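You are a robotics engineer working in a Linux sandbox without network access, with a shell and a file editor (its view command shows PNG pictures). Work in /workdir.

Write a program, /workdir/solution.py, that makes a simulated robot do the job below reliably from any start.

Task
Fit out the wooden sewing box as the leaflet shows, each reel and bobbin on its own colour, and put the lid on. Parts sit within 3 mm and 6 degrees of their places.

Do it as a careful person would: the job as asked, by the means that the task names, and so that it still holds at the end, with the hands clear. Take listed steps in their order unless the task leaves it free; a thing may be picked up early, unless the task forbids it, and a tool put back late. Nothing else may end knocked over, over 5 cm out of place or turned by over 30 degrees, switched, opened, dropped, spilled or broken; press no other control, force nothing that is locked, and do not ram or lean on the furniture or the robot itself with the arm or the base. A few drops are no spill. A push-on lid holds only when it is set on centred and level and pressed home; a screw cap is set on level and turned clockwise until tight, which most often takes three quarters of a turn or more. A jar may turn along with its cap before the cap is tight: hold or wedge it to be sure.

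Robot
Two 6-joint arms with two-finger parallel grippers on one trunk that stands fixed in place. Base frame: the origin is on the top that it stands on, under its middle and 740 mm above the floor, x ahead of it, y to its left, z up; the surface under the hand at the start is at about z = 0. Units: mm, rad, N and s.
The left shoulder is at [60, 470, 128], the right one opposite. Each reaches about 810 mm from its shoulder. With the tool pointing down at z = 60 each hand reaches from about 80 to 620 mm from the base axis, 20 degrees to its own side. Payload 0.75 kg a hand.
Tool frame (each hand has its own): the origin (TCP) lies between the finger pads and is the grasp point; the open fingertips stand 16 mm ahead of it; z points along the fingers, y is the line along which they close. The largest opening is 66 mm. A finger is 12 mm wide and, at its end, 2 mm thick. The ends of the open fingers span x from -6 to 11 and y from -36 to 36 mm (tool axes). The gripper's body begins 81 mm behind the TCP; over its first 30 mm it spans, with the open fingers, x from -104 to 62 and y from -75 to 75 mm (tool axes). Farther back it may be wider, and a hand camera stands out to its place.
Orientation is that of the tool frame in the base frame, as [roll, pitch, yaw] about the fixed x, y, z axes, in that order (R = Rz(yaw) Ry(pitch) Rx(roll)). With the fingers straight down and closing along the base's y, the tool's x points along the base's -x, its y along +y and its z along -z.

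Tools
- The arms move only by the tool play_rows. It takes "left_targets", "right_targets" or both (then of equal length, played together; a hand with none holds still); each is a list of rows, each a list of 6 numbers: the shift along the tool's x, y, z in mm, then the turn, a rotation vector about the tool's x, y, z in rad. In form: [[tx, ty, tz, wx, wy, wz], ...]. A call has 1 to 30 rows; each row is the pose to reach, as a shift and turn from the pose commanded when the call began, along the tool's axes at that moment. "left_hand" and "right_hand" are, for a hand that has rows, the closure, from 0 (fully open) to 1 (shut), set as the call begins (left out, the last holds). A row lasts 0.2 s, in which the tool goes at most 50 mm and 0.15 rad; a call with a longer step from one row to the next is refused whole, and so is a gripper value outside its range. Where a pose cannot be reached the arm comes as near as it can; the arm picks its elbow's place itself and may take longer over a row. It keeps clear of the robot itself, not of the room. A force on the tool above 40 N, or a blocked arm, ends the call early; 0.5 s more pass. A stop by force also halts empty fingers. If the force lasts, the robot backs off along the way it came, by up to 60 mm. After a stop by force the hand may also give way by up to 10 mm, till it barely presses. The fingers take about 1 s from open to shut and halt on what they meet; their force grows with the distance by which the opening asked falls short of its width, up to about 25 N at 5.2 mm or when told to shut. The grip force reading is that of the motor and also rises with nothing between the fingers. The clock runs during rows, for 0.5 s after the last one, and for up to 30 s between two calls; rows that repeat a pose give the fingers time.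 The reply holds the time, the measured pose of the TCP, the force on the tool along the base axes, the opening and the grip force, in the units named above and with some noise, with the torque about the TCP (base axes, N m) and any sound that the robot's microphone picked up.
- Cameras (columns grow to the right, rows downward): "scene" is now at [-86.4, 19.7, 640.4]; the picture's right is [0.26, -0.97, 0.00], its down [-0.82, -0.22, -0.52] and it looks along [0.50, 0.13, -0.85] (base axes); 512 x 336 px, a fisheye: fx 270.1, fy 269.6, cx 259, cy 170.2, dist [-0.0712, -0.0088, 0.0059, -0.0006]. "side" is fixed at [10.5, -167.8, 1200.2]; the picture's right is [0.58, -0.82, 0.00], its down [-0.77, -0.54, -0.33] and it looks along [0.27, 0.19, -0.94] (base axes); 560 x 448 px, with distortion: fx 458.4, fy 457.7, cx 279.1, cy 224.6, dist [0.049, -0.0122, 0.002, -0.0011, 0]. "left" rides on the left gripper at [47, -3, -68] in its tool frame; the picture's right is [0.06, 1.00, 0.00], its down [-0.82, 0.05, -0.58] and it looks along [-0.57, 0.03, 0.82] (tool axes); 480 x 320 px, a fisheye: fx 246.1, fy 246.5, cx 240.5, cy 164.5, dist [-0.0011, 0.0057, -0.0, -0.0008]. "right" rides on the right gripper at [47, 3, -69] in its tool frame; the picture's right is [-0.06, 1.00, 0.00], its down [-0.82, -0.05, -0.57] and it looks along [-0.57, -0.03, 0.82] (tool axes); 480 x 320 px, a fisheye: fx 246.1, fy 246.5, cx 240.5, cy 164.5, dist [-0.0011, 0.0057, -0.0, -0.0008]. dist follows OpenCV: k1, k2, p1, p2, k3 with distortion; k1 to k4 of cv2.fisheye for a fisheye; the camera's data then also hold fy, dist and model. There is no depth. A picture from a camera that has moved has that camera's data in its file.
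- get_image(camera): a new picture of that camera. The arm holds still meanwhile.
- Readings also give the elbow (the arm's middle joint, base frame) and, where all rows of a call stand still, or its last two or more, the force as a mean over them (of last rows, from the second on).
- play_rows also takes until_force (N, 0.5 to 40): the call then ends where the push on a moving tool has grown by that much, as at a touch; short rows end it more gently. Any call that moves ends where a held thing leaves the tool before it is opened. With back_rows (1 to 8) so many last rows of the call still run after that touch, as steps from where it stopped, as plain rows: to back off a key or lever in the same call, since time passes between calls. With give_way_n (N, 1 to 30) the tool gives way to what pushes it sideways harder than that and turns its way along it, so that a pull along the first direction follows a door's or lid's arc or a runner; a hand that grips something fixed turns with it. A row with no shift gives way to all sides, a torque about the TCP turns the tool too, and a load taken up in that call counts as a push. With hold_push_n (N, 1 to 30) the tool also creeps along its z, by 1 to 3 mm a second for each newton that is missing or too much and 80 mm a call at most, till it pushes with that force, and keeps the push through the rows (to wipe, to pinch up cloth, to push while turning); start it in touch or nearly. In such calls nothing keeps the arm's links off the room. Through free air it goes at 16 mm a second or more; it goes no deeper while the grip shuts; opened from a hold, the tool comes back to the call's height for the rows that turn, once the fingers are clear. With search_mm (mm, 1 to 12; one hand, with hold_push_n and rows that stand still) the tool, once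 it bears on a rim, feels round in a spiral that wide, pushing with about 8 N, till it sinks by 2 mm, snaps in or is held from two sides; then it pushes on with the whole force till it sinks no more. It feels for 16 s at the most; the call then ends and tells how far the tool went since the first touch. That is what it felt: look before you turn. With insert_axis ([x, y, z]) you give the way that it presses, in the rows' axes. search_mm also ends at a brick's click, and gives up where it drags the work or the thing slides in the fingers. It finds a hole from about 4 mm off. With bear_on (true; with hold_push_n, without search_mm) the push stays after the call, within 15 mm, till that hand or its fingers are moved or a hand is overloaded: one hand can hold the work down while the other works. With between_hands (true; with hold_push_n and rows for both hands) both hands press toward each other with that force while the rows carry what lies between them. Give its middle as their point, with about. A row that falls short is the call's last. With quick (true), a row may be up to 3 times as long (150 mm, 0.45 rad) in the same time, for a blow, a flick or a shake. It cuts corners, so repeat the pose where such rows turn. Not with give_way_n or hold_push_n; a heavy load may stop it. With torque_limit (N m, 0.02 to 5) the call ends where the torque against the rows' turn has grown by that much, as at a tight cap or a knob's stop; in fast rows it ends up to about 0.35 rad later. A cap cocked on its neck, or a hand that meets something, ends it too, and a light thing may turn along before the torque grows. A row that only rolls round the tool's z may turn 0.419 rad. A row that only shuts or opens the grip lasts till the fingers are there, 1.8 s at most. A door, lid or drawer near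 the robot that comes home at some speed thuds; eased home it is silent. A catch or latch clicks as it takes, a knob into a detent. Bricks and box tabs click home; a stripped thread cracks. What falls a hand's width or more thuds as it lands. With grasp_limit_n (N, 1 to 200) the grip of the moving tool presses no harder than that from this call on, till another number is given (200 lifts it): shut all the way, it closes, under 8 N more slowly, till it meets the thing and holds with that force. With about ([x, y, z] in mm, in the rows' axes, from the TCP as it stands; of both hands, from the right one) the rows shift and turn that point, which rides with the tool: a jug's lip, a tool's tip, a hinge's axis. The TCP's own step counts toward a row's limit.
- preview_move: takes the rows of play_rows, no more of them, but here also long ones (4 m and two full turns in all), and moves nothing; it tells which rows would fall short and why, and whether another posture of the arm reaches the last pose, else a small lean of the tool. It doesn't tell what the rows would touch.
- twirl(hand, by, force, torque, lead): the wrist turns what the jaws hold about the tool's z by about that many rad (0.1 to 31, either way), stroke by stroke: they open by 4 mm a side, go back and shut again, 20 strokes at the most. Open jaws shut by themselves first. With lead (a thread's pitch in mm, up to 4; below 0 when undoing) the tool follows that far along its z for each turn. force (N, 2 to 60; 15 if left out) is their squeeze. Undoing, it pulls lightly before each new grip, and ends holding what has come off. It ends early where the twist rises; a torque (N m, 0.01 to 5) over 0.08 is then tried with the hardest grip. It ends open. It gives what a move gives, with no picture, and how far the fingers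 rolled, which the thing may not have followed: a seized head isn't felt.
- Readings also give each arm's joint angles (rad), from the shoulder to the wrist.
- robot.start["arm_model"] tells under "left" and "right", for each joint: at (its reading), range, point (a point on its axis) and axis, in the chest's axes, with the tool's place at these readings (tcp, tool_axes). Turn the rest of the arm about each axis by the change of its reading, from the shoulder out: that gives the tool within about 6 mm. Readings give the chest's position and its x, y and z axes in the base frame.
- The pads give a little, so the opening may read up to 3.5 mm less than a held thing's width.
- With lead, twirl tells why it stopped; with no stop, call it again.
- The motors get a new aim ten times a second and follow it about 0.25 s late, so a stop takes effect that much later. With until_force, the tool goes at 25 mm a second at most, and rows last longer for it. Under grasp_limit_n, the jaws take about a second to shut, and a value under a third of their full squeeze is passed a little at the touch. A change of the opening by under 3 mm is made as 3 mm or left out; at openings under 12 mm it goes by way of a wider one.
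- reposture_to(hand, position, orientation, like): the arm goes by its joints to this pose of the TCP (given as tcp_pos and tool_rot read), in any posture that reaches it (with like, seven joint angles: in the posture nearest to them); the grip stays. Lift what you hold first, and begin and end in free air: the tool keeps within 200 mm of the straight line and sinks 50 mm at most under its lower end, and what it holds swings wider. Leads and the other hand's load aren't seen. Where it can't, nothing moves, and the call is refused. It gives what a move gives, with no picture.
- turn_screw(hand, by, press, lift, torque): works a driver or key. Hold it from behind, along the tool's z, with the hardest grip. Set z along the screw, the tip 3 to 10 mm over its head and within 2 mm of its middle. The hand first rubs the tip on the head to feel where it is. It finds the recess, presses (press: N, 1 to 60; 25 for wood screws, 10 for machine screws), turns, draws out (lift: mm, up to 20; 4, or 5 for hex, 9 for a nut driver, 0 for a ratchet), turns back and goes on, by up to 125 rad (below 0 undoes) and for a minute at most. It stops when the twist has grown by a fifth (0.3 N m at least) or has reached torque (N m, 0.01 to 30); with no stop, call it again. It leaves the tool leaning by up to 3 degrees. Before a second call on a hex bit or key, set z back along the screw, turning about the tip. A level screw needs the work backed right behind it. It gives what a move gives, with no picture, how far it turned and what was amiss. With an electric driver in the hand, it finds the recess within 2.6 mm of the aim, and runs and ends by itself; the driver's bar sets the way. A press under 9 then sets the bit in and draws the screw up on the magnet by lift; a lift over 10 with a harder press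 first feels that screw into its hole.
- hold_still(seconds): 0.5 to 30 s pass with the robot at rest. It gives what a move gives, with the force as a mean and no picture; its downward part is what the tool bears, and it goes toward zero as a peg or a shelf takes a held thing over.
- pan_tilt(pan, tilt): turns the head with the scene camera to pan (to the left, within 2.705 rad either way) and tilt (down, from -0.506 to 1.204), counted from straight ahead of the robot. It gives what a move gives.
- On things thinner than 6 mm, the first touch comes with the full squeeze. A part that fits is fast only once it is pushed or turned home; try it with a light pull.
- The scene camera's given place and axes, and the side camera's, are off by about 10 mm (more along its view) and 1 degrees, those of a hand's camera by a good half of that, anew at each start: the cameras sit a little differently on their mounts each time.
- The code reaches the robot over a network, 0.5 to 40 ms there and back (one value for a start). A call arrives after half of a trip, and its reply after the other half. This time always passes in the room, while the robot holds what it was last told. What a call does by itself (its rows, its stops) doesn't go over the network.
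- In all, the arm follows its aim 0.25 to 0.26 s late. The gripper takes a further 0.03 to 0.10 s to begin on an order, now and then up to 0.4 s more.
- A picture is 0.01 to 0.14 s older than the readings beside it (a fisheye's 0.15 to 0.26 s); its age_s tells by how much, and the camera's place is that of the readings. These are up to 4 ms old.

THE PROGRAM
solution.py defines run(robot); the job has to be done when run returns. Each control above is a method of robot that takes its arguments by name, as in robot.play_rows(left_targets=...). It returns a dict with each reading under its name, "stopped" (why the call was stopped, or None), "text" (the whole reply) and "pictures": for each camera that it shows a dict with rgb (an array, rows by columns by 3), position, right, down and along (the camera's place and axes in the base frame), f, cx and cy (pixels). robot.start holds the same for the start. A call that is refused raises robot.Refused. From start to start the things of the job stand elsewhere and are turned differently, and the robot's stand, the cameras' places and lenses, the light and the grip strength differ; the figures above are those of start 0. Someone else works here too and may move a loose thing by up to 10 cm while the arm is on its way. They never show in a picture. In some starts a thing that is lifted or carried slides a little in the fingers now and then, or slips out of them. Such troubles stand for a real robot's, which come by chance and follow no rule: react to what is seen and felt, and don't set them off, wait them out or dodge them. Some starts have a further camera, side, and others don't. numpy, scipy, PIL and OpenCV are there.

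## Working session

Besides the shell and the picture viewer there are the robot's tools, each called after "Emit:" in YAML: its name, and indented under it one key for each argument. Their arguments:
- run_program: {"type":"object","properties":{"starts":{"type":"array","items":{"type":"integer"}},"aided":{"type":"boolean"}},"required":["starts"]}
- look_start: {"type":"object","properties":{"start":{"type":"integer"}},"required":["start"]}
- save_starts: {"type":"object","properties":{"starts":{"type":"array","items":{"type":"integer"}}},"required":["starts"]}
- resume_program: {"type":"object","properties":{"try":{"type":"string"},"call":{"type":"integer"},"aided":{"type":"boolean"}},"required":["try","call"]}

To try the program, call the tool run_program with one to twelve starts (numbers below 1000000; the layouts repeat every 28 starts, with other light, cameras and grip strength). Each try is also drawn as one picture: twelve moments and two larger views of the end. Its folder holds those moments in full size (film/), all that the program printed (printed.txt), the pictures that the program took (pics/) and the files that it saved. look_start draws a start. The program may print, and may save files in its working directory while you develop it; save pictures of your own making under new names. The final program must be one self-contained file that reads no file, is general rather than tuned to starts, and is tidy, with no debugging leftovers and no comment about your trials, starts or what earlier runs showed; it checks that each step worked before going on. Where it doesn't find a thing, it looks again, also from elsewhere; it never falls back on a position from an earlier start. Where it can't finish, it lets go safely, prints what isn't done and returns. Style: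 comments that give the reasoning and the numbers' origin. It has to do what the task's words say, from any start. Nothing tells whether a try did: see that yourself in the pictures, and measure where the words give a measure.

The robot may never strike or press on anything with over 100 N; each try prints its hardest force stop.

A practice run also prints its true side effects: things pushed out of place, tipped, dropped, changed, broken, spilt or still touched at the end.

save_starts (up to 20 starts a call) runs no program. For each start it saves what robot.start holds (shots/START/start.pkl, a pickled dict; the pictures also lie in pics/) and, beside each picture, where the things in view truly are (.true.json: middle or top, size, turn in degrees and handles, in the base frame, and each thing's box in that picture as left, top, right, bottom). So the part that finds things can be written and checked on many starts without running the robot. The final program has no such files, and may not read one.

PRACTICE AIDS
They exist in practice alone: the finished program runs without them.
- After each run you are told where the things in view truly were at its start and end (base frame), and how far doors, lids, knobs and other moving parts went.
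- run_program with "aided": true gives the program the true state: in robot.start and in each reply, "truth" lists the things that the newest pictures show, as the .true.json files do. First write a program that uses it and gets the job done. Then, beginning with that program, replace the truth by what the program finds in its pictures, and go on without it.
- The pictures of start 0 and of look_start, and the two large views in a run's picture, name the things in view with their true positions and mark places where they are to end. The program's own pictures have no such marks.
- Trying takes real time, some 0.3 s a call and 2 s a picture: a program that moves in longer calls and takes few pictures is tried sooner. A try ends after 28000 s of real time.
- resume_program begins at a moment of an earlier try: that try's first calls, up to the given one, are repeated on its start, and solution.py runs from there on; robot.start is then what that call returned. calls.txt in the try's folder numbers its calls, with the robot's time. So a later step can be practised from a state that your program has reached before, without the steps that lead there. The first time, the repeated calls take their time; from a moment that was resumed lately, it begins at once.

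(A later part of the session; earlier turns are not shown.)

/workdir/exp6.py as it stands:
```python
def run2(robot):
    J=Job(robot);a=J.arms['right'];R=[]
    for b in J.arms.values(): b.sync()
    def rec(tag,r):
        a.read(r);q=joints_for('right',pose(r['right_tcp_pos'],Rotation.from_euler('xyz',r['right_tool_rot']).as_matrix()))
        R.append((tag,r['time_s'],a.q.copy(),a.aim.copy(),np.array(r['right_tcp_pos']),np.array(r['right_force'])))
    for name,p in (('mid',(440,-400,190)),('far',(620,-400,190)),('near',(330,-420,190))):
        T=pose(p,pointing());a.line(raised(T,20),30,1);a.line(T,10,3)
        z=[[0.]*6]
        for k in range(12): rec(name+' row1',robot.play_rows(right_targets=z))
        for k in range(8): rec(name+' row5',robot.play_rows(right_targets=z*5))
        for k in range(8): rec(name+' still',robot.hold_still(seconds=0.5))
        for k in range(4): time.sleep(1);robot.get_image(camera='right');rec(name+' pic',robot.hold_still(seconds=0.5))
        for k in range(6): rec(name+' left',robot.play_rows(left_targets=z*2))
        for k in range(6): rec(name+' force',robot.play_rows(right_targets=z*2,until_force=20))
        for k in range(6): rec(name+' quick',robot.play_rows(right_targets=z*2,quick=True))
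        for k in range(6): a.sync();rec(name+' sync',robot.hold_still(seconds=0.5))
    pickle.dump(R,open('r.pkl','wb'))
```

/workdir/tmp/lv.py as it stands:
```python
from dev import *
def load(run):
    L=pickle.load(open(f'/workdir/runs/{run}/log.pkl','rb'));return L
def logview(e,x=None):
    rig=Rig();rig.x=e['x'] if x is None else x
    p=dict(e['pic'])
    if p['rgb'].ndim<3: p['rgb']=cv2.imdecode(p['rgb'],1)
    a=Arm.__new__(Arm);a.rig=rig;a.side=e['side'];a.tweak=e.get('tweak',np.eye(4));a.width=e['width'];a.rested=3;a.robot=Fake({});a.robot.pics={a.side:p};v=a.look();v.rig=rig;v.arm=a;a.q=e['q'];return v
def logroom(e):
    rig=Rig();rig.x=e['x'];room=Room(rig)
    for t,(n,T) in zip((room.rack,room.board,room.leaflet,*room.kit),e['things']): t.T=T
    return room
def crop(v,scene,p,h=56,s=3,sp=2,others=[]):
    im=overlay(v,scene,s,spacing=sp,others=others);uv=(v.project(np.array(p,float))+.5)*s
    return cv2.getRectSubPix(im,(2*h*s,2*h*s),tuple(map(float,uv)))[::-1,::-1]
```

```bash
cd /workdir && cat src/i_plan.py src/j_worker.py
```

```text
# ----------------------------------------------------------------------------------------------
# Choosing a grasp
# ----------------------------------------------------------------------------------------------
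# The point between the pads that takes a part: the blades' middle, 7.5 mm from their tips.
PAD = np.array([3.0, 0.0, 9.0])
# A carried part's underside passes 12 mm over the box's rim.
CARRY_LEVEL = RIM + 12
TILTS = np.array([0, 8, -8, 16, -16, 24, -24, 32, -32, 40, -40, 46, -46, 52]) * DEG


def opening_to_take(part):
    return min(part.width + 15, FULL_OPENING)


def opening_to_leave(part):
    return part.width + 4


def above(T, thing_T):
    """The tool's pose T, raised till the part that it holds at thing_T can be carried."""
    return T + np.outer([0, 0, 1, 0], [0, 0, 0, 1]) * max(CARRY_LEVEL - thing_T[2, 3], 25)


def grasps(part, holds=None, tilts=TILTS, shallow=False):
    """Poses of the tool on a part [grasp, alike, 4, 4] and their costs.

    Poses that are alike differ by a turn of the part that makes no difference to it.
    A shallow grasp, 4 mm nearer to the tips, keeps them off the table under a lying part."""
    if part.round:
        spins = [np.arange(24) * np.pi / 12]
    else:
        spins = [(a, a + np.pi) for a in (np.arange(12) * np.pi / 12 if part is LID else (0,))]
    poses, costs = [], []
    for rank, (x, z) in enumerate(holds or part.holds):
        for tilt in tilts:
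            R = pointing(0, tilt)
            G = pose((x, 0, z) - R @ (PAD + 4 * UP * shallow), R)
            poses += [[flat_pose(0, 0, 0, a) @ G for a in alike] for alike in spins]
            # The camera measures a held part best from a little to the side.
            costs += [12 * (tilt - 3 * DEG) ** 2 * (2 if tilt < 0 else 1) + (abs(x) / 25 if x else rank)] * len(spins)
    return np.array(poses), np.array(costs)


def squared(part, T):
    """A round part's pose, spun so that its y axis is level: pads that close along y are level then."""
    if not part.round or lean(T) < 0.05:
        return T
    y = unit(np.cross(UP, T[:3, 2]))
    return pose(T[:3, 3], np.stack([np.cross(y, T[:3, 2]), y, T[:3, 2]], 1))


def pose_costs(room, side, tools, thing, thing_T, opening, more=(), least=0.5):
    """What speaks against each of many tool poses at a part; infinite where the arm can't work so."""
    T = tools.reshape(-1, 4, 4)
    q = room.rig.joints(side, T)
    spare = np.minimum(slack(side, q), slack(side, room.rig.joints(side, above(T, thing_T))))
    for refused_side, refused in room.refused:
        alike = (norm(T[:, :3, 3] - refused[:3, 3], axis=1) < 20) & (norm(T[:, :3, :3] - refused[:3, :3], axis=(1, 2)) < 0.4)
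        spare[alike & (side == refused_side)] = -1
    cost, ok = np.full(len(T), np.inf), np.flatnonzero(spare > 0.02)
    if len(ok):
        d = room.hand_distances(side, T[ok], q[ok], hand_balls(opening), [thing], more)
        cost[ok] = (np.maximum(7 - d, 0) ** 2).sum(1) / 5 + np.maximum(20 - d, 0).sum(1) / 100
        cost[ok] += 150 * np.maximum(0.2 - spare[ok], 0) ** 2 + 0.05 * q[ok, 5] ** 2
        cost[ok[d.min(1) < least]] = np.inf
    return cost.reshape(tools.shape[:-2])


class Plan:
    """Take a thing with the tool at take (in the thing's axes), and bring it to goal with the tool at leave.

    There it is fitted in its "seat", set on the "table", or passed to the other "hand"."""

    def __init__(self, cost, side, take, leave, goal, onto):
        self.cost, self.side, self.take, self.leave, self.goal, self.onto = cost, side, take, leave, goal, onto


def plans(room, thing, start, goals, onto, sides=("left", "right"), more=(), **kinds):
    """The ways to bring a thing from start to one of the goals in one grasp, the best first."""
    part, found, lying = thing.shape, [], lean(start) > 1
    G, base = grasps(part, shallow=lying and part.width < 25, **kinds)
    flip = pose((0, 0, part.height), rot((np.pi, 0, 0)))
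    for side in sides:
        for turn in (np.eye(4), flip) if part.flips and lying else (np.eye(4),):
            take = pose_costs(room, side, start @ turn @ G, thing, start, opening_to_take(part), more)
            ok = np.flatnonzero(np.isfinite(take.min(1)))
            for goal in goals if len(ok) else ():
                leave = pose_costs(room, side, goal @ G[ok], thing, goal, opening_to_leave(part))
                if onto == "seat":
                    leave += base[ok, None] + 40 * lean(goal) + 2 * (goal[2, 3] - thing.seat[2, 3] - part.drop)
                else:
                    leave += base[ok, None] / 4
                for i, row in zip(ok, leave):
                    k = take[i].argmin()
                    found += [Plan(take[i, k] + row[j], side, turn @ G[i, k], G[i, j], goal, onto)
                              for j in np.argsort(row)[:2] if np.isfinite(row[j])]
    return sorted(found, key=lambda p: p.cost)


def seat_goals(room, thing):
    """Where a thing may be let go in the box."""
    goals = [raised(room.rig.box() @ thing.seat, thing.shape.drop)]
    if thing.shape.width > 40:
        # A wide part leaves the fingers little room. If need be it is let go 4 mm higher, or leaning.
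        goals += [raised(goals[0], 4) @ pose(R=rot(np.array(w) * 5 * DEG))
                  for w in ((0, 0, 0), (1, 1, 0), (1, -1, 0), (-1, 1, 0), (-1, -1, 0))]
    return goals


def cheapest(options):
    return options[0].cost if options else np.inf


def free_spots(room, thing, sides, count):
    """Places on the table with room for the hand round them, which these arms reach at their ease."""
    spots = np.array([(x, y, 30.0) for x in range(140, 480, 20) for y in range(-320, 500, 20)])
    room_left = room.distances(spots[:, None], np.array([40.0]), [thing])[:, 1:].min(1)
    cost = np.where(room_left > thing.shape.width / 2 - 10, (30 - room_left) / 10, np.inf)
    for side in sides:
        cost += np.maximum(np.abs(norm((spots - SHOULDER[side])[:, :2], axis=1) - 390) - 70, 0) / 25
    chosen = []
    while len(chosen) < count and np.isfinite(cost.min()):
        chosen.append(spots[cost.argmin(), :2])
        cost[norm(spots[:, :2] - chosen[-1], axis=1) < 55] = np.inf
    return chosen


def by_table(room, thing, start, side, count=6):
    """The best first move for standing a round part on the table, from where this arm can seat it."""
    best, seat = None, seat_goals(room, thing)
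    goals = [flat_pose(*p) for p in free_spots(room, thing, {side, "left" if start[1, 3] > 0 else "right"}, count)]
    firsts = plans(room, thing, start, goals, "table")
    for goal in goals:
        first = next((p for p in firsts if p.goal is goal), None)
        if first and (best is None or first.cost < best.cost):
            first.cost += cheapest(plans(room, thing, goal, seat, "seat", [side])) + 6
            best = first if best is None or first.cost < best.cost else best
    return [best] if best and np.isfinite(best.cost) else []


def by_turning(room, thing, start):
    """The best move for laying a lying part down where, and pointing so that, it can be stood up."""
    part, side = thing.shape, "left" if start[1, 3] > -30 else "right"
    spots, goals = free_spots(room, thing, [side], 3), []
    for p in spots:
        for yaw in np.arange(8) * np.pi / 4:
            goal = flat_pose(*p, part.width / 2, yaw) @ pose((-part.height / 2, 0, 0), rot((0, np.pi / 2, 0)))
            goals.append((cheapest(plans(room, thing, goal, [flat_pose(*p)], "table", [side], tilts=TILTS[-5:])), goal))
    goals = [goal for cost, goal in sorted(goals, key=lambda g: g[0])[:6] if np.isfinite(cost)]
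    return plans(room, thing, start, goals, "table", holds=[(0, part.height / 2)], tilts=np.r_[np.pi / 2 + TILTS, -np.pi / 2 + TILTS])


def by_hand(room, thing, start, side):
    """The best first move for passing a divider in the air to the arm on this side."""
    part, giver, best = thing.shape, "left" if side == "right" else "right", None
    goals = [flat_pose(x, 0, CARRY_LEVEL + 20, np.pi / 2) for x in (260, 330, 400)]
    ends = [(k * (part.half_length - 22), part.holds[0][1]) for k in (-1, 1)]
    firsts = plans(room, thing, start, goals, "hand", [giver], holds=ends)
    # The giver has to lean well away toward its own side, to leave room for the taker.
    for first in sorted(firsts, key=lambda p: p.cost - 0.2 * abs(apply(p.goal @ p.leave, (0, 0, -100))[1]))[:14]:
        T = first.goal @ first.leave
        figure = arm_figure(giver, T, room.rig.joints(giver, T), opening_to_leave(part))
        first.cost += cheapest(plans(room, thing, first.goal, seat_goals(room, thing), "seat", [side], [figure]))
        best = first if best is None or first.cost < best.cost else best
    return [best] if best and np.isfinite(best.cost) else []


def next_move(room, thing):
    """The best next move that brings a thing toward its seat, or None."""
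    part, start, seats = thing.shape, squared(thing.shape, thing.T), seat_goals(room, thing)
    options = plans(room, thing, start, seats, "seat")[:1] if lean(start) < (0.1 if part.round else 1) else []
    G, base = grasps(part)
    ease = {side: min((pose_costs(room, side, seat @ G, thing, seat, opening_to_leave(part)).min(1) + base).min()
                      + 10 * (seat is not seats[0]) for seat in seats) for side in SHOULDER}
    for side in sorted(ease, key=ease.get):
        # A second grasp is a risk of its own: it pays only if it eases the seating by much.
        if ease[side] + 10 < cheapest(options) and part is not LID:
            options += by_table(room, thing, start, side) if part.round else by_hand(room, thing, start, side)
            options.sort(key=lambda p: p.cost)
    if not options and part.round:
        options = by_turning(room, thing, start) if lean(start) > 1 else plans(room, thing, start, seats, "seat")
    return options[0] if options else None


# ----------------------------------------------------------------------------------------------
# Moving the hands about and measuring with their cameras
# ----------------------------------------------------------------------------------------------
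PARK = {"left": pose((320, 420, 240), pointing()), "right": pose((320, -420, 240), pointing())}


def camera_pose(target, azimuth, slant, distance):
    """The tool's pose for a look at target: toward azimuth, slant off the vertical, from that far.

    The camera looks 35 degrees off the fingers; the target comes 12 degrees off its axis, clear of them."""
    R = pointing(azimuth, slant - 23 * DEG)
    ray = np.array([np.cos(azimuth) * np.sin(slant), np.sin(azimuth) * np.sin(slant), -np.cos(slant)])
    return pose(target - ray * distance - R @ (47, 0, -68.5), R)


def bearing(side, point):
    return np.arctan2(point[1] - SHOULDER[side][1], point[0] - SHOULDER[side][0])


def spacing_for(shape):
    return 1.3 if getattr(shape, "round", False) else 2.5


def in_axes(R, info):
    """An information matrix for a thing's own axes R, along the room's axes."""
    R = np.kron(np.eye(2), R[:3, :3])
    return R @ info @ R.T


class Worker:
    def __init__(self, robot):
        self.robot, self.rig = robot, Rig()
        self.room = Room(self.rig)
        self.arms = {side: Arm(robot, self.rig, side) for side in SHOULDER}
        self.arms["left"].mate, self.arms["right"].mate = self.arms["right"], self.arms["left"]

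    def figure(self, arm):
        return arm_figure(arm.side, arm.tool, arm.q, arm.width)

    def clearance(self, arm, T, q):
        """The least distance of the arm and its load from anything, for each pose T with joints q."""
        balls = hand_balls(arm.width)
        if arm.held:
            load = outline_balls(arm.held.shape)
            balls = np.vstack([balls, np.c_[apply(arm.hold, load[:, :3]), load[:, 3]]])
        return self.room.hand_distances(arm.side, T, q, balls, [arm.held], [self.figure(arm.mate)]).min(1)

    def route(self, arm, T):
        """The joints' way to T, arched as high as it takes to keep 8 mm from everything; or None."""
        end, s = self.rig.joints(arm.side, T), np.linspace(0, 1, 41)[:, None]
        low, high = np.minimum(RANGE[arm.side][0], arm.q), np.maximum(RANGE[arm.side][1], arm.q)
        arches = [(0, 0), (0.06, 0), (0, 0.12), (0.12, 0.12), (0.25, -0.15), (0, 0.35), (0.25, 0.3), (0.5, -0.35), (0.55, 0)]
        for steep in (1.5, 6):
            for shoulder, elbow in arches:
                arch = np.minimum(1, steep * np.sin(np.pi * s)) * (0, -shoulder, -elbow, 0, shoulder + elbow, 0)
                path = np.clip(arm.q + s * (end - arm.q) + arch, low, high)
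                if np.isfinite(path).all():
                    tools = np.array([self.rig.tool(arm.side, q) for q in path])
                    d = self.clearance(arm, tools, path)
                    gone = np.r_[0, np.cumsum(norm(np.diff(tools[:, :3, 3], axis=0), axis=1))]
                    # Where the way begins or ends closer than that, it only has to gain room from there.
                    if (d > np.minimum(8, np.minimum(d[0] + gone / 10, d[-1] + (gone[-1] - gone) / 10) - 1)).all():
                        return path
        return None

    def travel(self, arm, T, rest=3, **options):
        path = self.route(arm, T)
        if path is None:
            raise Trouble("there is no clear way for the " + arm.side + " arm")
        arm.tweak = np.eye(4)
        arm.follow(path, 42, rest, **options)
        self.carry(arm)

    def carry(self, arm):
        if arm.held:
            arm.held.T = arm.tool @ arm.hold

    def rise(self, arm, rest=0):
        """Lift the hand straight up, till it and its load are over the box's rim."""
        lowest = min(apply(arm.tool, PAD)[2] - 9, (arm.tool @ arm.hold)[2, 3] if arm.held else np.inf)
        lift = CARRY_LEVEL - lowest
        while lift > 3 and slack(arm.side, arm.joints(raised(arm.tool, lift))) < -0.02:
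            lift -= 3
        if lift > 3:
            arm.line(raised(arm.tool, lift), 25, rest)
        self.carry(arm)

    def park(self, arm):
        if norm(arm.tool[:3, 3] - PARK[arm.side][:3, 3]) > 40:
            self.rise(arm)
            self.travel(arm, PARK[arm.side], 0)

    def go_and_look(self, arm, poses, slide=0):
        """A picture from the first of these tool poses that the arm can get to, or None."""
        self.rise(arm)
        poses = np.array(poses)
        q = self.rig.joints(arm.side, poses)
        ok = np.flatnonzero(slack(arm.side, q) > 0.04)
        for i in ok[self.clearance(arm, poses[ok], q[ok]) > 18][:4] if len(ok) else ():
            try:
                self.travel(arm, poses[i], **arm.opened(FULL_OPENING))
                return self.look(arm, slide)
            except Trouble:
                continue
        return None

    def look(self, arm, slide=0):
        """A picture, placed by the box if enough of that is in it."""
        view = arm.look()
        self.carry(arm)
        view.others = [self.figure(arm.mate)]
        view.box_fit = see_box(self.rig, arm, view, self.room.scene([self.room.box]) + view.others, slide)
        return view

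    def fit(self, thing, views, guess, prior, reaches, begin=None):
        others, shape = self.room.scene([thing]), thing.shape
        return Fit(lambda T: [visible_edges(v, shape, T, others + v.others, spacing_for(shape)) for v in views],
                   guess, prior, reaches, begin)

    def slid(self, thing, view, guess, reach):
        """The guess, slid across the picture by up to reach mm to where the thing's edges suit best."""
        edges = visible_edges(view, thing.shape, guess, self.room.scene([thing]) + view.others, spacing_for(thing.shape))
        pixels = min(reach * view.f / norm(guess[:3, 3] - view.T[:3, 3]), 30)
        return edges.slid(guess, round(pixels)) if len(edges) > 10 else guess

    def refit(self, thing, views, spread):
        """Measure a thing at rest anew, within some spread (mm) of where it was. Returns whether it is there."""
        tipped = 0.05 < lean(thing.T) < 1.4
        turn = (0.08, 0.08, 0.05) if tipped else (0.012, 0.012, 0.05) if lean(thing.T) < 1 else (0.04, 0.04, 0.15)
        prior = information((spread, spread, 2), turn)
        fits = [self.fit(thing, views, thing.T, prior, (4, 3, 2), begin)
                for begin in (thing.T, self.slid(thing, views[-1], thing.T, 1.5 * spread))]
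        fit = max(fits, key=lambda f: f.share)
        note("refit", thing.name, fit.count, fit.share, gap(fit.T, thing.T)[:3])
        if fit.count < 15 or fit.share < 0.35:
            return False
        thing.T = fit.T
        return True

    def measure_load(self, arm, helper=None, fresh=False):
        """Look at what the hand holds. Returns the pictures; the helper's shows a long thing from the side."""
        thing, eyes = arm.held, [arm, helper] if helper else [arm]
        views = [self.look(eye) for eye in eyes]
        for eye, view in zip(eyes, views):
            anchor(self.rig, eye, view)
        tool = views[0].T @ inv(self.rig.mount(arm.side))
        guess = tool @ arm.first_hold
        # The pads fix the thing along their y; along x and z, and about y, it can slip.
        close = information((1.5, 0.6, 1.5), (0.02, 0.02, 0.01)) if fresh else information((0.4, 0.3, 0.4), 0.006)
        kept = self.fit(thing, views, guess, in_axes(tool, close), (4, 3, 2))
        loose = in_axes(tool, information((4, 0.6, 4), (0.03, 0.12, 0.01)))
        begins = [guess, self.slid(thing, views[-1], guess, 8), raised(guess, -5)]
        moved = max((self.fit(thing, views, guess, loose, (8, 5, 3, 2), T) for T in begins), key=lambda f: f.share)
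        slipped = moved.share > kept.share + 0.12
        fit = moved if slipped else kept
        note("load", kept.count, kept.share, moved.share, gap(inv(tool) @ fit.T, arm.first_hold), "w", arm.width)
        if not arm.holds(thing.shape) or fit.share < 0.2:
            raise Trouble("the " + thing.name + " has slipped")
        arm.hold = inv(tool) @ fit.T
        if fresh or slipped or helper:
            arm.first_hold = arm.hold
        self.carry(arm)
        return views
```

Emit:
run_program:
  starts: [0]

```text
start 0: the program crashed; ended at 70 s after 70 calls; force stops 0; side effects: none; picture: runs/021_start0/film.png
truly, at the start (base frame, mm): wooden sewing box middle [238.0, 85.0, 34.0], turned -5.0 degrees; long divider middle [296.0, -140.0, 30.0], turned -13.0 degrees; short divider middle [303.0, -109.0, 30.0], turned -13.0 degrees; short divider middle [310.0, -78.0, 30.0], turned -13.0 degrees; red cotton reel middle [151.0, 360.0, 22.0], turned -7.0 degrees; red plastic bobbin middle [354.0, 265.0, 21.0], turned -90.0 degrees; blue cotton reel middle [444.0, 389.0, 30.0], turned 32.0 degrees; blue plastic bobbin middle [354.0, 445.0, 21.0], turned -90.0 degrees; green cotton reel middle [229.0, 552.0, 22.0], turned -65.0 degrees; green plastic bobbin middle [354.0, 385.0, 21.0], turned -90.0 degrees; yellow cotton reel middle [560.0, 431.0, 22.0], turned 176.0 degrees; yellow plastic bobbin middle [354.0, 325.0, 21.0], turned -90.0 degrees; pincushion middle [282.0, 443.0, 26.0], turned -90.0 degrees; round tape measure middle [471.0, -34.0, 11.0], turned 32.0 degrees; silver thimble middle [292.0, 556.0, 11.0], turned -156.0 degrees; needle case middle [440.0, 257.0, 33.0], turned 51.0 degrees
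truly, at the end (base frame, mm): wooden sewing box middle [238.0, 85.0, 34.0], turned -5.0 degrees; long divider middle [296.0, -140.0, 30.0], turned -13.0 degrees; short divider middle [303.0, -109.0, 30.0], turned -13.0 degrees; short divider middle [310.0, -78.0, 30.0], turned -13.0 degrees; red cotton reel middle [151.0, 360.0, 22.0], turned -7.0 degrees; red plastic bobbin middle [354.0, 265.0, 21.0], turned -90.0 degrees; blue cotton reel middle [444.0, 389.0, 30.0], turned 32.0 degrees; blue plastic bobbin middle [354.0, 445.0, 21.0], turned -90.0 degrees; green cotton reel middle [229.0, 552.0, 22.0], turned -65.0 degrees; green plastic bobbin middle [354.0, 385.0, 21.0], turned -90.0 degrees; yellow cotton reel middle [560.0, 431.0, 22.0], turned 176.0 degrees; yellow plastic bobbin middle [354.0, 325.0, 21.0], turned -90.0 degrees; pincushion middle [282.0, 443.0, 26.0], turned -90.0 degrees; round tape measure middle [471.0, -34.0, 11.0], turned 32.0 degrees; silver thimble middle [292.0, 556.0, 11.0], turned -156.0 degrees; needle case middle [440.0, 257.0, 33.0], turned 51.0 degrees
cpu 0 pictures 0
Traceback (most recent call last):
  File "solution.py", line 2406, in run
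    try: (globals().get('run2') or _run)(robot)
         ~~~~~~~~~~~~~~~~~~~~~~~~~~~~~~~^^^^^^^
  File "solution.py", line 2355, in run2
    T=pose(p,pointing());a.line(raised(T,20),30,1);a.line(T,10,3)
                         ~~~~~~^^^^^^^^^^^^^^^^^^^
  File "solution.py", line 874, in line
    self.follow(path, speed, rest, bias / 2, **options)
    ~~~~~~~~~~~^^^^^^^^^^^^^^^^^^^^^^^^^^^^^^^^^^^^^^^^
  File "solution.py", line 851, in follow
    raise Trouble("the pose is out of reach")
<run_path>.Trouble: the pose is out of reach
```

```bash
cd /workdir && sed -i "s/(620,-400,190)/(590,-400,160)/" exp6.py && ./build exp6.py && cat src/l_job.py
```

```text
(no output)
```

Emit:
run_program:
  starts: [0]
  aided: true

```text
start 0: the program ran to its end; ended at 207 s after 206 calls; force stops 0; side effects: none; picture: runs/022_start0/film.png
truly, at the start (base frame, mm): wooden sewing box middle [238.0, 85.0, 34.0], turned -5.0 degrees; long divider middle [296.0, -140.0, 30.0], turned -13.0 degrees; short divider middle [303.0, -109.0, 30.0], turned -13.0 degrees; short divider middle [310.0, -78.0, 30.0], turned -13.0 degrees; red cotton reel middle [151.0, 360.0, 22.0], turned -7.0 degrees; red plastic bobbin middle [354.0, 265.0, 21.0], turned -90.0 degrees; blue cotton reel middle [444.0, 389.0, 30.0], turned 32.0 degrees; blue plastic bobbin middle [354.0, 445.0, 21.0], turned -90.0 degrees; green cotton reel middle [229.0, 552.0, 22.0], turned -65.0 degrees; green plastic bobbin middle [354.0, 385.0, 21.0], turned -90.0 degrees; yellow cotton reel middle [560.0, 431.0, 22.0], turned 176.0 degrees; yellow plastic bobbin middle [354.0, 325.0, 21.0], turned -90.0 degrees; pincushion middle [282.0, 443.0, 26.0], turned -90.0 degrees;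 round tape measure middle [471.0, -34.0, 11.0], turned 32.0 degrees; silver thimble middle [292.0, 556.0, 11.0], turned -156.0 degrees; needle case middle [440.0, 257.0, 33.0], turned 51.0 degrees
truly, at the end (base frame, mm): wooden sewing box middle [238.0, 85.0, 34.0], turned -5.0 degrees; long divider middle [296.0, -140.0, 30.0], turned -13.0 degrees; short divider middle [303.0, -109.0, 30.0], turned -13.0 degrees; short divider middle [310.0, -78.0, 30.0], turned -13.0 degrees; red cotton reel middle [151.0, 360.0, 22.0], turned -7.0 degrees; red plastic bobbin middle [354.0, 265.0, 21.0], turned -90.0 degrees; blue cotton reel middle [444.0, 389.0, 30.0], turned 32.0 degrees; blue plastic bobbin middle [354.0, 445.0, 21.0], turned -90.0 degrees; green cotton reel middle [229.0, 552.0, 22.0], turned -65.0 degrees; green plastic bobbin middle [354.0, 385.0, 21.0], turned -90.0 degrees; yellow cotton reel middle [560.0, 431.0, 22.0], turned 176.0 degrees; yellow plastic bobbin middle [354.0, 325.0, 21.0], turned -90.0 degrees; pincushion middle [282.0, 443.0, 26.0], turned -90.0 degrees; round tape measure middle [471.0, -34.0, 11.0], turned 32.0 degrees; silver thimble middle [292.0, 556.0, 11.0], turned -156.0 degrees; needle case middle [440.0, 257.0, 33.0], turned 51.0 degrees
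cpu 0 pictures 0
```

```bash
cd /workdir && cat > tmp/d1.py <<'E'
import pickle,numpy as np
np.set_printoptions(suppress=True,linewidth=200,precision=1)
R=pickle.load(open('runs/022_start0/r.pkl','rb'))
last=None;tag=None
import collections
G=collections.OrderedDict()
for t,ts,q,aim,p,f in R:
    G.setdefault(t,[]).append((q,aim,p,ts))
for t,L in G.items():
    q=np.array([l[0] for l in L]);p=np.array([l[2] for l in L]);aim=np.array([l[1] for l in L])
    print(t.ljust(12),'dt %.2f'%np.diff([l[3] for l in L]).mean(),'q-aim first',((q[0]-aim[0])*1000).round().astype(int),'last',((q[-1]-aim[-1])*1000).round().astype(int),'dq sd',(np.diff(q,axis=0).std(0)*1000).round(1),'dp sd',np.diff(p,axis=0).std(0).round(2))
for t in ('far row1','far row5','far still','far left'):
    print(t)
    for q,aim,p,ts in G[t]: print('  ',((q-aim)*1000).round().astype(int),p)
print(G['far row1'][0][0],G['mid row1'][0][0])
E
./py tmp/d1.py
```

```text
mid row1     dt 0.74 q-aim first [-6 -2  4  5  5 -6] last [-1  0 10  0  0 -1] dq sd [1.  0.6 0.9 1.  0.8 1. ] dp sd [0.1 0.1 0.1]
mid row5     dt 1.53 q-aim first [-1  0 10  0  0 -1] last [-1  2 11  0  0 -1] dq sd [0.  0.7 0.3 0.  0.  0. ] dp sd [0.1 0.1 0.1]
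mid still    dt 1.01 q-aim first [-1  2 11  0  0 -1] last [-1  3 11  0 -2 -1] dq sd [0.  0.3 0.  0.  0.7 0. ] dp sd [0.1 0.1 0.1]
mid pic      dt 2.03 q-aim first [-1  3 11  0 -2 -1] last [-1  5 11  0 -2 -1] dq sd [0.  0.9 0.  0.  0.  0. ] dp sd [0. 0. 0.]
mid left     dt 0.94 q-aim first [-1  5 11  0 -2 -1] last [-1  5 11  0 -2 -1] dq sd [0. 0. 0. 0. 0. 0.] dp sd [0.  0.  0.1]
mid force    dt 0.92 q-aim first [-1  5 11  0 -2 -1] last [-1  5 11  0 -2 -1] dq sd [0. 0. 0. 0. 0. 0.] dp sd [0.  0.  0.1]
mid quick    dt 0.92 q-aim first [-1  5 11  0 -2 -1] last [-1  7 11  0 -2 -1] dq sd [0.  0.8 0.  0.  0.  0. ] dp sd [0.  0.  0.1]
mid sync     dt 1.74 q-aim first [ 1 19  6  0  2  1] last [ 1 18  6  0  0  1] dq sd [0.8 0.8 0.  0.4 0.8 0. ] dp sd [0.1 0.  0. ]
far row1     dt 0.73 q-aim first [ 1 46 -1 -1  5  0] last [ 3 43 -1 -1  5  0] dq sd [0.6 0.6 0.  0.  0.  0. ] dp sd [0.1 0.  0.1]
far row5     dt 1.53 q-aim first [ 3 43 -1 -1  5  0] last [ 3 38 -1 -1  5  0] dq sd [0.  0.9 0.  0.  0.  0. ] dp sd [0.1 0.1 0.1]
far still    dt 1.01 q-aim first [ 3 38 -1 -1  5  2] last [ 3 36 -1 -1  5  2] dq sd [0.  0.7 0.  0.  0.  0. ] dp sd [0.  0.  0.1]
far pic      dt 2.03 q-aim first [ 3 34 -1 -1  5  2] last [ 3 32 -1 -1  5  2] dq sd [0.  0.9 0.  0.  0.  0. ] dp sd [0.1 0.1 0.1]
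far left     dt 0.94 q-aim first [ 3 32 -1 -1  5  2] last [ 3 32 -1 -1  5  2] dq sd [0. 0. 0. 0. 0. 0.] dp sd [0.1 0.  0.1]
far force    dt 0.94 q-aim first [ 3 32 -1 -1  5  2] last [ 3 31 -1 -1  5  2] dq sd [0.  0.4 0.  0.  0.  0. ] dp sd [0. 0. 0.]
far quick    dt 0.92 q-aim first [ 3 31 -1 -1  5  2] last [ 3 31 -1 -2  5  2] dq sd [0.  0.  0.  0.4 0.  0. ] dp sd [0. 0. 0.]
far sync     dt 1.74 q-aim first [ 1 24  6  0  0  1] last [ 1 26  6  0  0  1] dq sd [0.  0.  0.8 0.  0.  0. ] dp sd [0.1 0.  0.1]
near row1    dt 0.73 q-aim first [-4  0  3  3  1 -7] last [-4  2  6  3  1 -7] dq sd [0.  0.6 0.6 0.  0.  0. ] dp sd [0.1 0.  0.1]
near row5    dt 1.54 q-aim first [-4  2  6  3  0 -7] last [-4  3  6  3  0 -7] dq sd [0.  0.3 0.  0.  0.  0. ] dp sd [0.  0.  0.1]
near still   dt 1.01 q-aim first [-4  3  6  3  0 -7] last [-4  3  8  3  0 -7] dq sd [0.  0.  0.7 0.  0.  0. ] dp sd [0.  0.  0.1]
near pic     dt 2.03 q-aim first [-4  5  8  3 -2 -7] last [-4  5  8  3 -2 -7] dq sd [0. 0. 0. 0. 0. 0.] dp sd [0.  0.  0.1]
near left    dt 0.92 q-aim first [-4  5  8  3 -2 -7] last [-4  5  8  3 -2 -7] dq sd [0. 0. 0. 0. 0. 0.] dp sd [0. 0. 0.]
near force   dt 0.92 q-aim first [-4  5  8  3 -2 -7] last [-4  5  8  3 -2 -7] dq sd [0. 0. 0. 0. 0. 0.] dp sd [0. 0. 0.]
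near quick   dt 0.94 q-aim first [-4  5  8  3 -2 -7] last [-4  7  8  3 -2 -7] dq sd [0.  0.8 0.  0.  0.  0. ] dp sd [0. 0. 0.]
near sync    dt 1.74 q-aim first [ 1 13  4  0  0  1] last [ 1 13  6  0  0  1] dq sd [0.  0.8 0.8 0.8 0.8 0.8] dp sd [0.1 0.1 0.1]
far row1
   [ 1 46 -1 -1  5  0] [ 590.  -400.   160.4]
   [ 1 46 -1 -1  5  0] [ 590.  -400.   160.5]
   [ 1 46 -1 -1  5  0] [ 589.9 -400.   160.7]
   [ 1 46 -1 -1  5  0] [ 589.8 -399.9  160.7]
   [ 3 45 -1 -1  5  0] [ 589.8 -399.9  160.9]
   [ 3 45 -1 -1  5  0] [ 589.8 -399.9  161.1]
   [ 3 45 -1 -1  5  0] [ 589.8 -400.   161.5]
   [ 3 45 -1 -1  5  0] [ 589.7 -400.   161.7]
   [ 3 45 -1 -1  5  0] [ 589.7 -400.   161.9]
   [ 3 43 -1 -1  5  0] [ 589.7 -400.   162. ]
   [ 3 43 -1 -1  5  0] [ 589.8 -400.   162.2]
   [ 3 43 -1 -1  5  0] [ 589.8 -400.   162.4]
far row5
   [ 3 43 -1 -1  5  0] [ 589.8 -400.1  162.8]
   [ 3 41 -1 -1  5  0] [ 589.8 -400.1  163.1]
   [ 3 41 -1 -1  5  0] [ 589.6 -400.1  163.4]
   [ 3 39 -1 -1  5  0] [ 589.5 -400.1  163.8]
   [ 3 39 -1 -1  5  0] [ 589.7 -400.3  164. ]
   [ 3 39 -1 -1  5  0] [ 589.7 -400.3  164.3]
   [ 3 38 -1 -1  5  0] [ 589.6 -400.2  164.7]
   [ 3 38 -1 -1  5  0] [ 589.5 -400.2  165. ]
far still
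   [ 3 38 -1 -1  5  2] [ 589.5 -400.2  165.2]
   [ 3 38 -1 -1  5  2] [ 589.5 -400.2  165.2]
   [ 3 38 -1 -1  5  2] [ 589.5 -400.2  165.3]
   [ 3 36 -1 -1  5  2] [ 589.5 -400.2  165.5]
   [ 3 36 -1 -1  5  2] [ 589.5 -400.2  165.7]
   [ 3 36 -1 -1  5  2] [ 589.5 -400.1  165.9]
   [ 3 36 -1 -1  5  2] [ 589.5 -400.1  166.1]
   [ 3 36 -1 -1  5  2] [ 589.4 -400.1  166.3]
far left
   [ 3 32 -1 -1  5  2] [ 589.2 -400.   167.4]
   [ 3 32 -1 -1  5  2] [ 589.2 -400.   167.5]
   [ 3 32 -1 -1  5  2] [ 589.2 -400.   167.6]
   [ 3 32 -1 -1  5  2] [ 589.2 -400.   167.7]
   [ 3 32 -1 -1  5  2] [ 589.2 -400.   167.8]
   [ 3 32 -1 -1  5  2] [ 589.4 -400.   168.2]
[0.1 0.7 0.8 0.  1.7 0.1] [0.2 0.1 1.6 0.  1.5 0.2]
```

```bash
cd /workdir; cat src/l_job.py
```

```text
# ----------------------------------------------------------------------------------------------
# The job
# ----------------------------------------------------------------------------------------------
# Where to aim, in mm off the seat, if a part doesn't go in: what the pictures say may be off a little.
PROBES = [(0, 0), (0, 0), (0.8, 0.8), (-0.8, -0.8), (0.8, -0.8), (-0.8, 0.8)]


class Job(Finder):
    def approach(self, arm, thing, plan, more=()):
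        """Bring the open hand over a thing and look again. Returns whether the plan still suits."""
        part, start = thing.shape, squared(thing.shape, thing.T)
        target = start @ plan.take
        try:
            self.rise(arm)
            self.travel(arm, above(target, start), **arm.opened(opening_to_take(part)))
            if not arm.reaches(target):
                raise Trouble("the hand would come too near to the robot")
        except Trouble:
            self.room.refused.append((arm.side, target))
            raise
        view = self.look(arm)
        thing.T = start
        if not more:
            self.notice(view, [thing] if part.round else ())
        # The rack's turn may have been settled only now, which swaps a divider's ends.
        if norm(gap(thing.T, start)[3:]) > 0.3:
            return False
        if not self.refit(thing, [view], 7):
            if not more:
                thing.lose()
                self.notice(view)
            return False
        before, now = (pose_costs(self.room, arm.side, T @ plan.take, thing, T, opening_to_take(part), more)
                       for T in (start, thing.T))
        return np.isfinite(now) and now < before + 6

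    def grasp(self, arm, thing, plan):
        """Go down round the thing, shut the fingers, and check that they hold it."""
        part = thing.shape
        arm.line(raised(thing.T @ plan.take, 4), 20, 3)
        self.refit(thing, [self.look(arm)], 2)
        target = thing.T @ plan.take
        arm.line(target, 10, 1)
        arm.settle(np.eye(4), target, 1.0)
        off = gap(arm.tool, target)[:3]
        arm.grip(0)
        note("grasp", off, arm.width)
        if not arm.holds(part):
            self.let_go(arm, opening_to_take(part))
            thing.score = 0.0
            raise Trouble("the fingers missed the " + thing.name)
        # The pads centre the thing. From here on its axes are those in which it will be left.
        hold = inv(arm.tool) @ thing.T
        hold[1, 3] -= (hold @ plan.take)[1, 3]
        arm.held, arm.plan, thing.handled = thing, plan, True
        arm.hold = arm.first_hold = hold @ plan.take @ inv(plan.leave)
        plan.box = self.rig.box()

    def take(self, thing):
        """Find a thing and pick it up. Returns the arm that holds it, or None if that needs another go."""
        part = thing.shape
        if thing.T is None:
            self.seek(thing)
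        if thing.T is not None and part.round and (part.shiny or lean(thing.T) > 0.06 or thing.score < part.clear):
            self.study(thing)
        if thing.T is None:
            raise Trouble("the " + thing.name + " is not to be found")
        plan = next_move(self.room, thing)
        if plan is None:
            self.room.refused.clear()
            raise Trouble("no hand can get at the " + thing.name)
        note("==", thing.name, plan.side, plan.onto, plan.cost, thing.T[:3, 3], lean(thing.T))
        arm = self.arms[plan.side]
        self.park(arm.mate)
        if not self.approach(arm, thing, plan):
            return None
        self.grasp(arm, thing, plan)
        self.rise(arm, 3)
        self.measure_load(arm, fresh=True)
        return arm

    def let_go(self, arm, opening):
        self.carry(arm)
        arm.grip(opening)
        arm.held = None
        self.rise(arm, 3)

    def post_helper(self, arm):
        """Bring the other hand's camera to where it sees the held thing from the side."""
        helper, T = arm.mate, self.rig.box() @ arm.held.seat
        target, toward = T[:3, 3] * (1, 1, 0) + UP * 80, bearing(helper.side, T[:3, 3])
        options = [(3 * abs(np.cos(azimuth - heading(T))) ** 2 + abs(turn) / 2 + distance / 100 - 2 * slant, azimuth, slant, distance)
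                   for turn in np.arange(-6, 7) * 0.25 for azimuth in [toward + turn]
                   for slant in np.array([50, 60, 68]) * DEG for distance in (230, 270, 320)]
        view = self.go_and_look(helper, [camera_pose(target, *option[1:]) for option in sorted(options)])
        return helper if view else None

    def respin(self, arm, goal):
        """If the held thing can't be left at goal as it sits in the fingers, turn it about its axis till it can."""
        thing, part = arm.held, arm.held.shape
        spins = [flat_pose(0, 0, 0, a) for a in np.arange(0, 6.28, np.pi / 12 if part.round else np.pi)]
        tools = np.array([goal @ spin @ inv(arm.hold) for spin in spins])
        cost = pose_costs(self.room, arm.side, tools, thing, goal, opening_to_leave(part), least=-1.5)
        note("spin", cost[0], cost.min())
        cost[0] -= 5
        if not np.isfinite(cost.min()):
            raise Trouble("there is no room for the hand as it holds the " + thing.name)
        arm.hold, arm.first_hold = (hold @ inv(spins[cost.argmin()]) for hold in (arm.hold, arm.first_hold))

    def arrive(self, arm, goal):
        """Carry the held thing to above goal (in its seat's axes), and make sure that the box is still there."""
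        for attempt in range(3):
            T = self.rig.box() @ arm.held.seat @ goal
            self.rise(arm)
            self.respin(arm, T)
            self.travel(arm, above(T @ inv(arm.hold), T))
            view = self.measure_load(arm)[0]
            helper = None if arm.held.shape.round else self.post_helper(arm)
            fits = [v.box_fit for v in (self.measure_load(arm, helper) if helper else [view]) if v.box_fit]
            note("arrive", [(f.count, round(f.share, 2)) for f in fits])
            if any(fit.share > 0.66 - 0.1 * attempt for fit in fits):
                return helper
            self.find_box_again()
        raise Trouble("the box is not where it should be")

    def height(self, arm, helper):
        """Measure the held thing against the box. Returns how far its highest corner is above its seat."""
        views, part = self.measure_load(arm, helper), arm.held.shape
        off = inv(self.rig.box() @ arm.held.seat) @ arm.held.T
        note("off", off[:3, 3], rotvec(off) / DEG, [v.box_fit and (v.box_fit.count, round(v.box_fit.share, 2)) for v in views], arm.force)
        return off[2, 3] + (0 if part.round else np.abs(off[2, :2]) @ part.solids[0][3:5])

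    def pass_gate(self, arm, helper, at, gate, end):
        """Line the held thing up with at(gate) and dip it past that height. Returns whether it went through."""
        thing, part = arm.held, arm.held.shape
        low = max(gate - part.bite, end - 0.5)

        def above_seat():
            return (arm.tool @ arm.hold)[2, 3] - thing.seat[2, 3]

        for rounds_left in (2, 1, 0) if not part.round else (0,):
            # The shoulder's arc leads inward, so the dip begins that much farther out.
            arc = jacobian(arm.side, arm.q, thing.T[:3, 3])[:, 1]
            drift = arc * (above_seat() - max(gate - 1, end)) / -arc[2]
            if not arm.settle(arm.hold, step(at(0), -drift), 0.4, part.half_length) or not rounds_left:
                break
            self.height(arm, helper)
        arm.dip(arm.hold, above_seat() - low)
        limit = max(gate - 0.45 * part.bite, low + 1.5)
        if self.height(arm, helper) < limit:
            return True
        if part.round:
            return False
        arm.sway(arm.hold, part.half_length, 2.0)
        arm.dip(arm.hold, 2)
        return self.height(arm, helper) < limit

    def insert(self, arm, goal):
        """Fit the held thing in its seat, ending at goal (in the seat's axes), and let go."""
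        thing, part = arm.held, arm.held.shape
        gates, end = part.gates, goal[2, 3]
        helper = self.arrive(arm, goal)
        for aside in PROBES:
            def at(height):
                return self.rig.box() @ thing.seat @ pose((*aside, height), goal[:3, :3])

            arm.line(at(max(gates[0], end) + 5) @ inv(arm.hold), 15, 3)
            height = self.height(arm, helper)
            if not all(self.pass_gate(arm, helper, at, gate, end) for gate in gates):
                continue
            if not part.round and end < gates[-1] - 10:
                # A divider that is caught at one end tips in the fingers at a touch: 4 mm more would show that.
                arm.dip(arm.hold, 4)
                if self.height(arm, helper) > gates[-1] - 3.5:
                    continue
            for sway in (0, 1.5) if not part.round else (0,) if end < gates[-1] - 4 else ():
                if sway:
                    arm.sway(arm.hold, part.half_length, sway)
                arm.lower(raised(at(end), -0.5 if end else -2) @ inv(arm.hold))
                height = self.height(arm, helper)
                if height < end + 3:
                    break
            if height < end + 3 or end > gates[-1] - 4 and part.round:
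                return self.let_go(arm, opening_to_leave(part))
            gates = [height] if height < gates[-1] - 8 else gates
        raise Trouble("the " + thing.name + " would not go in")

    def set_down(self, arm, goal):
        """Stand or lay the held thing on the table; going 2 mm too low makes sure that it is down."""
        thing = arm.held
        if lean(goal) < 0.1:
            self.respin(arm, goal)
        self.travel(arm, above(goal @ inv(arm.hold), goal))
        self.measure_load(arm)
        if not arm.reaches(goal @ inv(arm.hold)):
            raise Trouble("the hand would come too near to the robot")
        arm.line(raised(goal, 10) @ inv(arm.hold), 20, 1)
        arm.lower(raised(goal, -2) @ inv(arm.hold))
        self.let_go(arm, thing.shape.width + 12)
        thing.T, thing.score = goal, 0.7
        self.notice(self.look(arm))

    def hand_over(self, giver, goal):
        """Pass the held thing to the other hand."""
        thing, taker = giver.held, giver.mate
        self.park(taker)
        self.travel(giver, goal @ inv(giver.hold))
        self.measure_load(giver)
        more = [self.figure(giver)]
        options = plans(self.room, thing, thing.T, seat_goals(self.room, thing), "seat", [taker.side], more)
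        if not options or not self.approach(taker, thing, options[0], more):
            raise Trouble("the other hand can't take the " + thing.name)
        self.grasp(taker, thing, options[0])
        giver.grip(opening_to_take(thing.shape))
        giver.held = None
        giver.line(giver.tool @ pose((0, 0, -50)), 20)
        self.park(giver)
        self.measure_load(taker, fresh=True)

    def deliver(self, arm):
        """Bring the held thing where the arm's plan wants it."""
        thing, plan = arm.held, arm.plan
        if plan.onto == "table":
            return self.set_down(arm, plan.goal)
        if plan.onto == "hand":
            self.hand_over(arm, plan.goal)
            return self.deliver(arm.mate)
        self.insert(arm, inv(plan.box @ thing.seat) @ plan.goal)
        thing.seated = True
        self.inspect(thing, [self.look(arm)])

    def sits(self, thing, view):
        """Whether a view shows a thing in its seat, well within the task's 3 mm and 6 degrees; None if it can't tell."""
        part, seat = thing.shape, self.rig.box() @ thing.seat
        scene = self.room.scene([thing]) + view.others
        if view.box_seen is None or self.in_view(view, part, seat, scene) < 0.2:
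            return None
        view.T = self.rig.box() @ inv(view.box_seen)
        prior = information(3, 0.08 if part.round else 0.02)
        fit = max((self.fit(thing, [view], seat, prior, reaches, raised(seat, dz)) for dz, reaches in ((0, (3, 2)), (4, (5, 3, 2)))),
                  key=lambda f: f.share)
        off = inv(seat) @ fit.T
        shift = norm(apply(off, UP * part.height / 2) - UP * part.height / 2)
        note("sits", thing.name, fit.count, fit.share, shift, lean(off) / DEG)
        if fit.count < 20:
            return None
        return fit.share > 0.45 and shift < 2.4 and lean(off) < (4.5 if part.round else 1.2) * DEG

    def inspect(self, thing, views):
        """Make sure that a thing sits, with more pictures if these don't show it. One that doesn't is loose again."""
        seat, against = self.rig.box() @ thing.seat, 0
        for view in itertools.chain(views, self.close_views(apply(seat, UP * thing.shape.height), 200 + thing.shape.half_length / 2, 30)):
            verdict = self.sits(thing, view)
            against += verdict is False
            if verdict or against > 3:
                break
        if not verdict and against:
            thing.seated, thing.T, thing.score = False, seat, 0.0

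    def put_aside(self, arm):
        """Change the arm's plan: the held thing goes onto the table, to be taken anew."""
        thing, part = arm.held, arm.held.shape
        for place in free_spots(self.room, thing, [arm.side], 8):
            goals = [flat_pose(*place, 0, yaw) for yaw in np.arange(12) * np.pi / 6]
            cost = pose_costs(self.room, arm.side, np.array(goals) @ inv(arm.hold), thing, goals[0], part.width + 12)
            if np.isfinite(cost.min()):
                arm.plan = Plan(0, arm.side, None, None, goals[cost.argmin()], "table")
                return

    def recover(self, thing):
        """After trouble, lift the hands clear and see what they still hold."""
        for arm in self.arms.values():
            try:
                arm.play([arm.aim])
                if arm.held and not arm.holds(arm.held.shape):
                    self.carry(arm)
                    arm.held.lose()
                    arm.held = None
                self.rise(arm)
            except Trouble:
                continue

    def fit_in(self, thing):
        """Take a thing to its seat, by way of the table or the other hand if need be."""
        troubles = 0
        for _ in range(10):
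            if thing.seated or troubles > 4:
                break
            try:
                arm = next((arm for arm in self.arms.values() if arm.held), None) or self.take(thing)
                if arm:
                    self.deliver(arm)
            except Trouble as trouble:
                note("TROUBLE", trouble)
                print(trouble)
                troubles += 1
                self.recover(thing)
                for arm in self.arms.values():
                    if arm.held and (thing.shape.round or troubles > 3):
                        self.put_aside(arm)

    def work(self):
        *parts, lid = self.room.kit
        self.get_ready()
        self.sweep(np.ones(len(TABLE_POINTS), np.float32), lambda: all(t.score > t.shape.clear for t in parts[3:]))
        for _ in range(2):
            for thing in parts:
                TAG[0] = thing.name
                self.fit_in(thing)
            TAG[0] = "review"
            views = list(itertools.islice(self.close_views(apply(self.rig.box(), UP * 30), 250, 20), 2))
            for thing in [t for t in parts if t.seated]:
                self.inspect(thing, views)
            if all(thing.seated for thing in parts):
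                TAG[0] = "lid"
                return self.fit_in(lid)


def run(robot):
    job = Job(robot)
    try:
        job.work()
    except Trouble as trouble:
        print(trouble)
    for arm in job.arms.values():
        try:
            job.park(arm)
        except Trouble as trouble:
            print(trouble)
    left = [thing.name for thing in job.room.kit if not thing.seated]
    print("Not done: " + ", ".join(left) if left else "The box is fitted out and its lid is on.")
```

```bash
cd /workdir && cat >> tmp/d1.py <<'E'
print()
for t in ('mid row1','mid row5','near row1'):
    print(t)
    for q,aim,p,ts in G[t]: print('  ',ts,((q-aim)*1000).round().astype(int),p)
E
./py tmp/d1.py | tail -36; head -30 runs/022_start0/calls.txt | cut -c1-300; cat tmp/g2.py
```

```text
mid row1
   5.6 [-6 -2  4  5  5 -6] [ 439.7 -400.7  189.8]
   6.3 [-6 -2  4  5  3 -6] [ 439.7 -400.7  189.6]
   7.1 [-6 -2  6  5  3 -6] [ 439.6 -400.7  189.6]
   7.8 [-6 -2  6  5  3 -6] [ 439.5 -400.7  189.4]
   8.6 [-4 -2  6  3  3 -4] [ 439.6 -400.5  189.2]
   9.4 [-1 -2  8  0  2 -1] [ 439.6 -400.   188.8]
   10.1 [-1 -2  8  0  2 -1] [ 439.5 -399.9  188.6]
   10.8 [-1  0  8  0  2 -1] [ 439.4 -399.9  188.4]
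   11.5 [-1  0 10  0  0 -1] [ 439.4 -399.9  188.3]
   12.3 [-1  0 10  0  0 -1] [ 439.3 -399.9  188. ]
   13.0 [-1  0 10  0  0 -1] [ 439.2 -399.9  187.9]
   13.7 [-1  0 10  0  0 -1] [ 439.2 -399.9  187.7]
mid row5
   15.3 [-1  0 10  0  0 -1] [ 439.2 -399.9  187.5]
   16.8 [-1  0 11  0  0 -1] [ 439.3 -399.9  187.3]
   18.3 [-1  2 11  0  0 -1] [ 439.3 -400.   187. ]
   19.9 [-1  2 11  0  0 -1] [ 439.2 -400.   186.9]
   21.4 [-1  2 11  0  0 -1] [ 439.5 -399.7  186.6]
   22.9 [-1  2 11  0  0 -1] [ 439.5 -399.7  186.4]
   24.4 [-1  2 11  0  0 -1] [ 439.5 -399.7  186.3]
   26.0 [-1  2 11  0  0 -1] [ 439.5 -399.7  186.1]
near row1
   142.7 [-4  0  3  3  1 -7] [ 329.3 -420.4  188.2]
   143.4 [-4  0  3  3  1 -7] [ 329.3 -420.4  188. ]
   144.2 [-4  0  4  3  1 -7] [ 329.3 -420.4  187.9]
   144.9 [-4  0  4  3  1 -7] [ 329.2 -420.3  187.7]
   145.6 [-4  0  4  3  1 -7] [ 329.2 -420.3  187.6]
   146.3 [-4  0  4  3  1 -7] [ 329.2 -420.3  187.5]
   147.1 [-4  0  4  3  1 -7] [ 329.1 -420.3  187.4]
   147.8 [-4  0  4  3  1 -7] [ 329.1 -420.3  187.3]
   148.5 [-4  0  4  3  1 -7] [ 329.1 -420.3  187.2]
   149.3 [-4  2  4  3  1 -7] [ 329.2 -420.4  187.2]
   150.0 [-4  2  6  3  1 -7] [ 329.2 -420.4  187.1]
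   150.7 [-4  2  6  3  1 -7] [ 329.2 -420.4  187. ]
1 1.3 s reposture_to
2 2.0 s reposture_to
3 3.4 s play_rows
4 4.9 s play_rows
5 5.6 s play_rows
6 6.3 s play_rows
7 7.1 s play_rows
8 7.8 s play_rows
9 8.6 s play_rows
10 9.4 s play_rows
11 10.1 s play_rows
12 10.8 s play_rows
13 11.5 s play_rows
14 12.3 s play_rows
15 13.0 s play_rows
16 13.7 s play_rows
17 15.3 s play_rows
18 16.8 s play_rows
19 18.3 s play_rows
20 19.9 s play_rows
21 21.4 s play_rows
22 22.9 s play_rows
23 24.4 s play_rows
24 26.0 s play_rows
25 27.0 s hold_still
26 28.0 s hold_still
27 29.0 s hold_still
28 30.0 s hold_still
29 31.1 s hold_still
30 32.1 s hold_still
exec(open('tmp/lv.py').read())
run,side,a,b=sys.argv[1],sys.argv[2],int(sys.argv[3]),int(sys.argv[4])
L=load(run)['log'];x=L[b]['x'];prev=None
for i in range(a,b):
    e=L[i]
    if e['side']!=side or e['held'] is None: continue
    v=logview(dict(e,tweak=np.eye(4)),x);rig=v.rig;room=logroom(e);B=rig.box()
    others=[(t.shape,t.T) for t in room.kit[:3] if t.T is not None]
    fit=Fit(lambda T:[visible_edges(v,BOX,T,others)],B,information(5,.02),(6,4,2,2))
    cam=B@inv(fit.T)@v.T;tool=cam@inv(rig.mount(side));read=rig.tool(side,e['q'])
    P=tool@e['hold'];Q=read@e['hold']
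    lagn=(e['q']-e['aim']-Arm.lag(None,e['q'],0))*1000
    print(i+1,'cam-read',gap(P,Q)[:3].round(1),(gap(P,Q)[3:]*1000).round(0),'dq',((e['q']-prev['q'])*1000).round(1) if prev else '','daim',((e['aim']-prev['aim'])*1000).round(1) if prev else '','lag',lagn.round(0));prev=e
```

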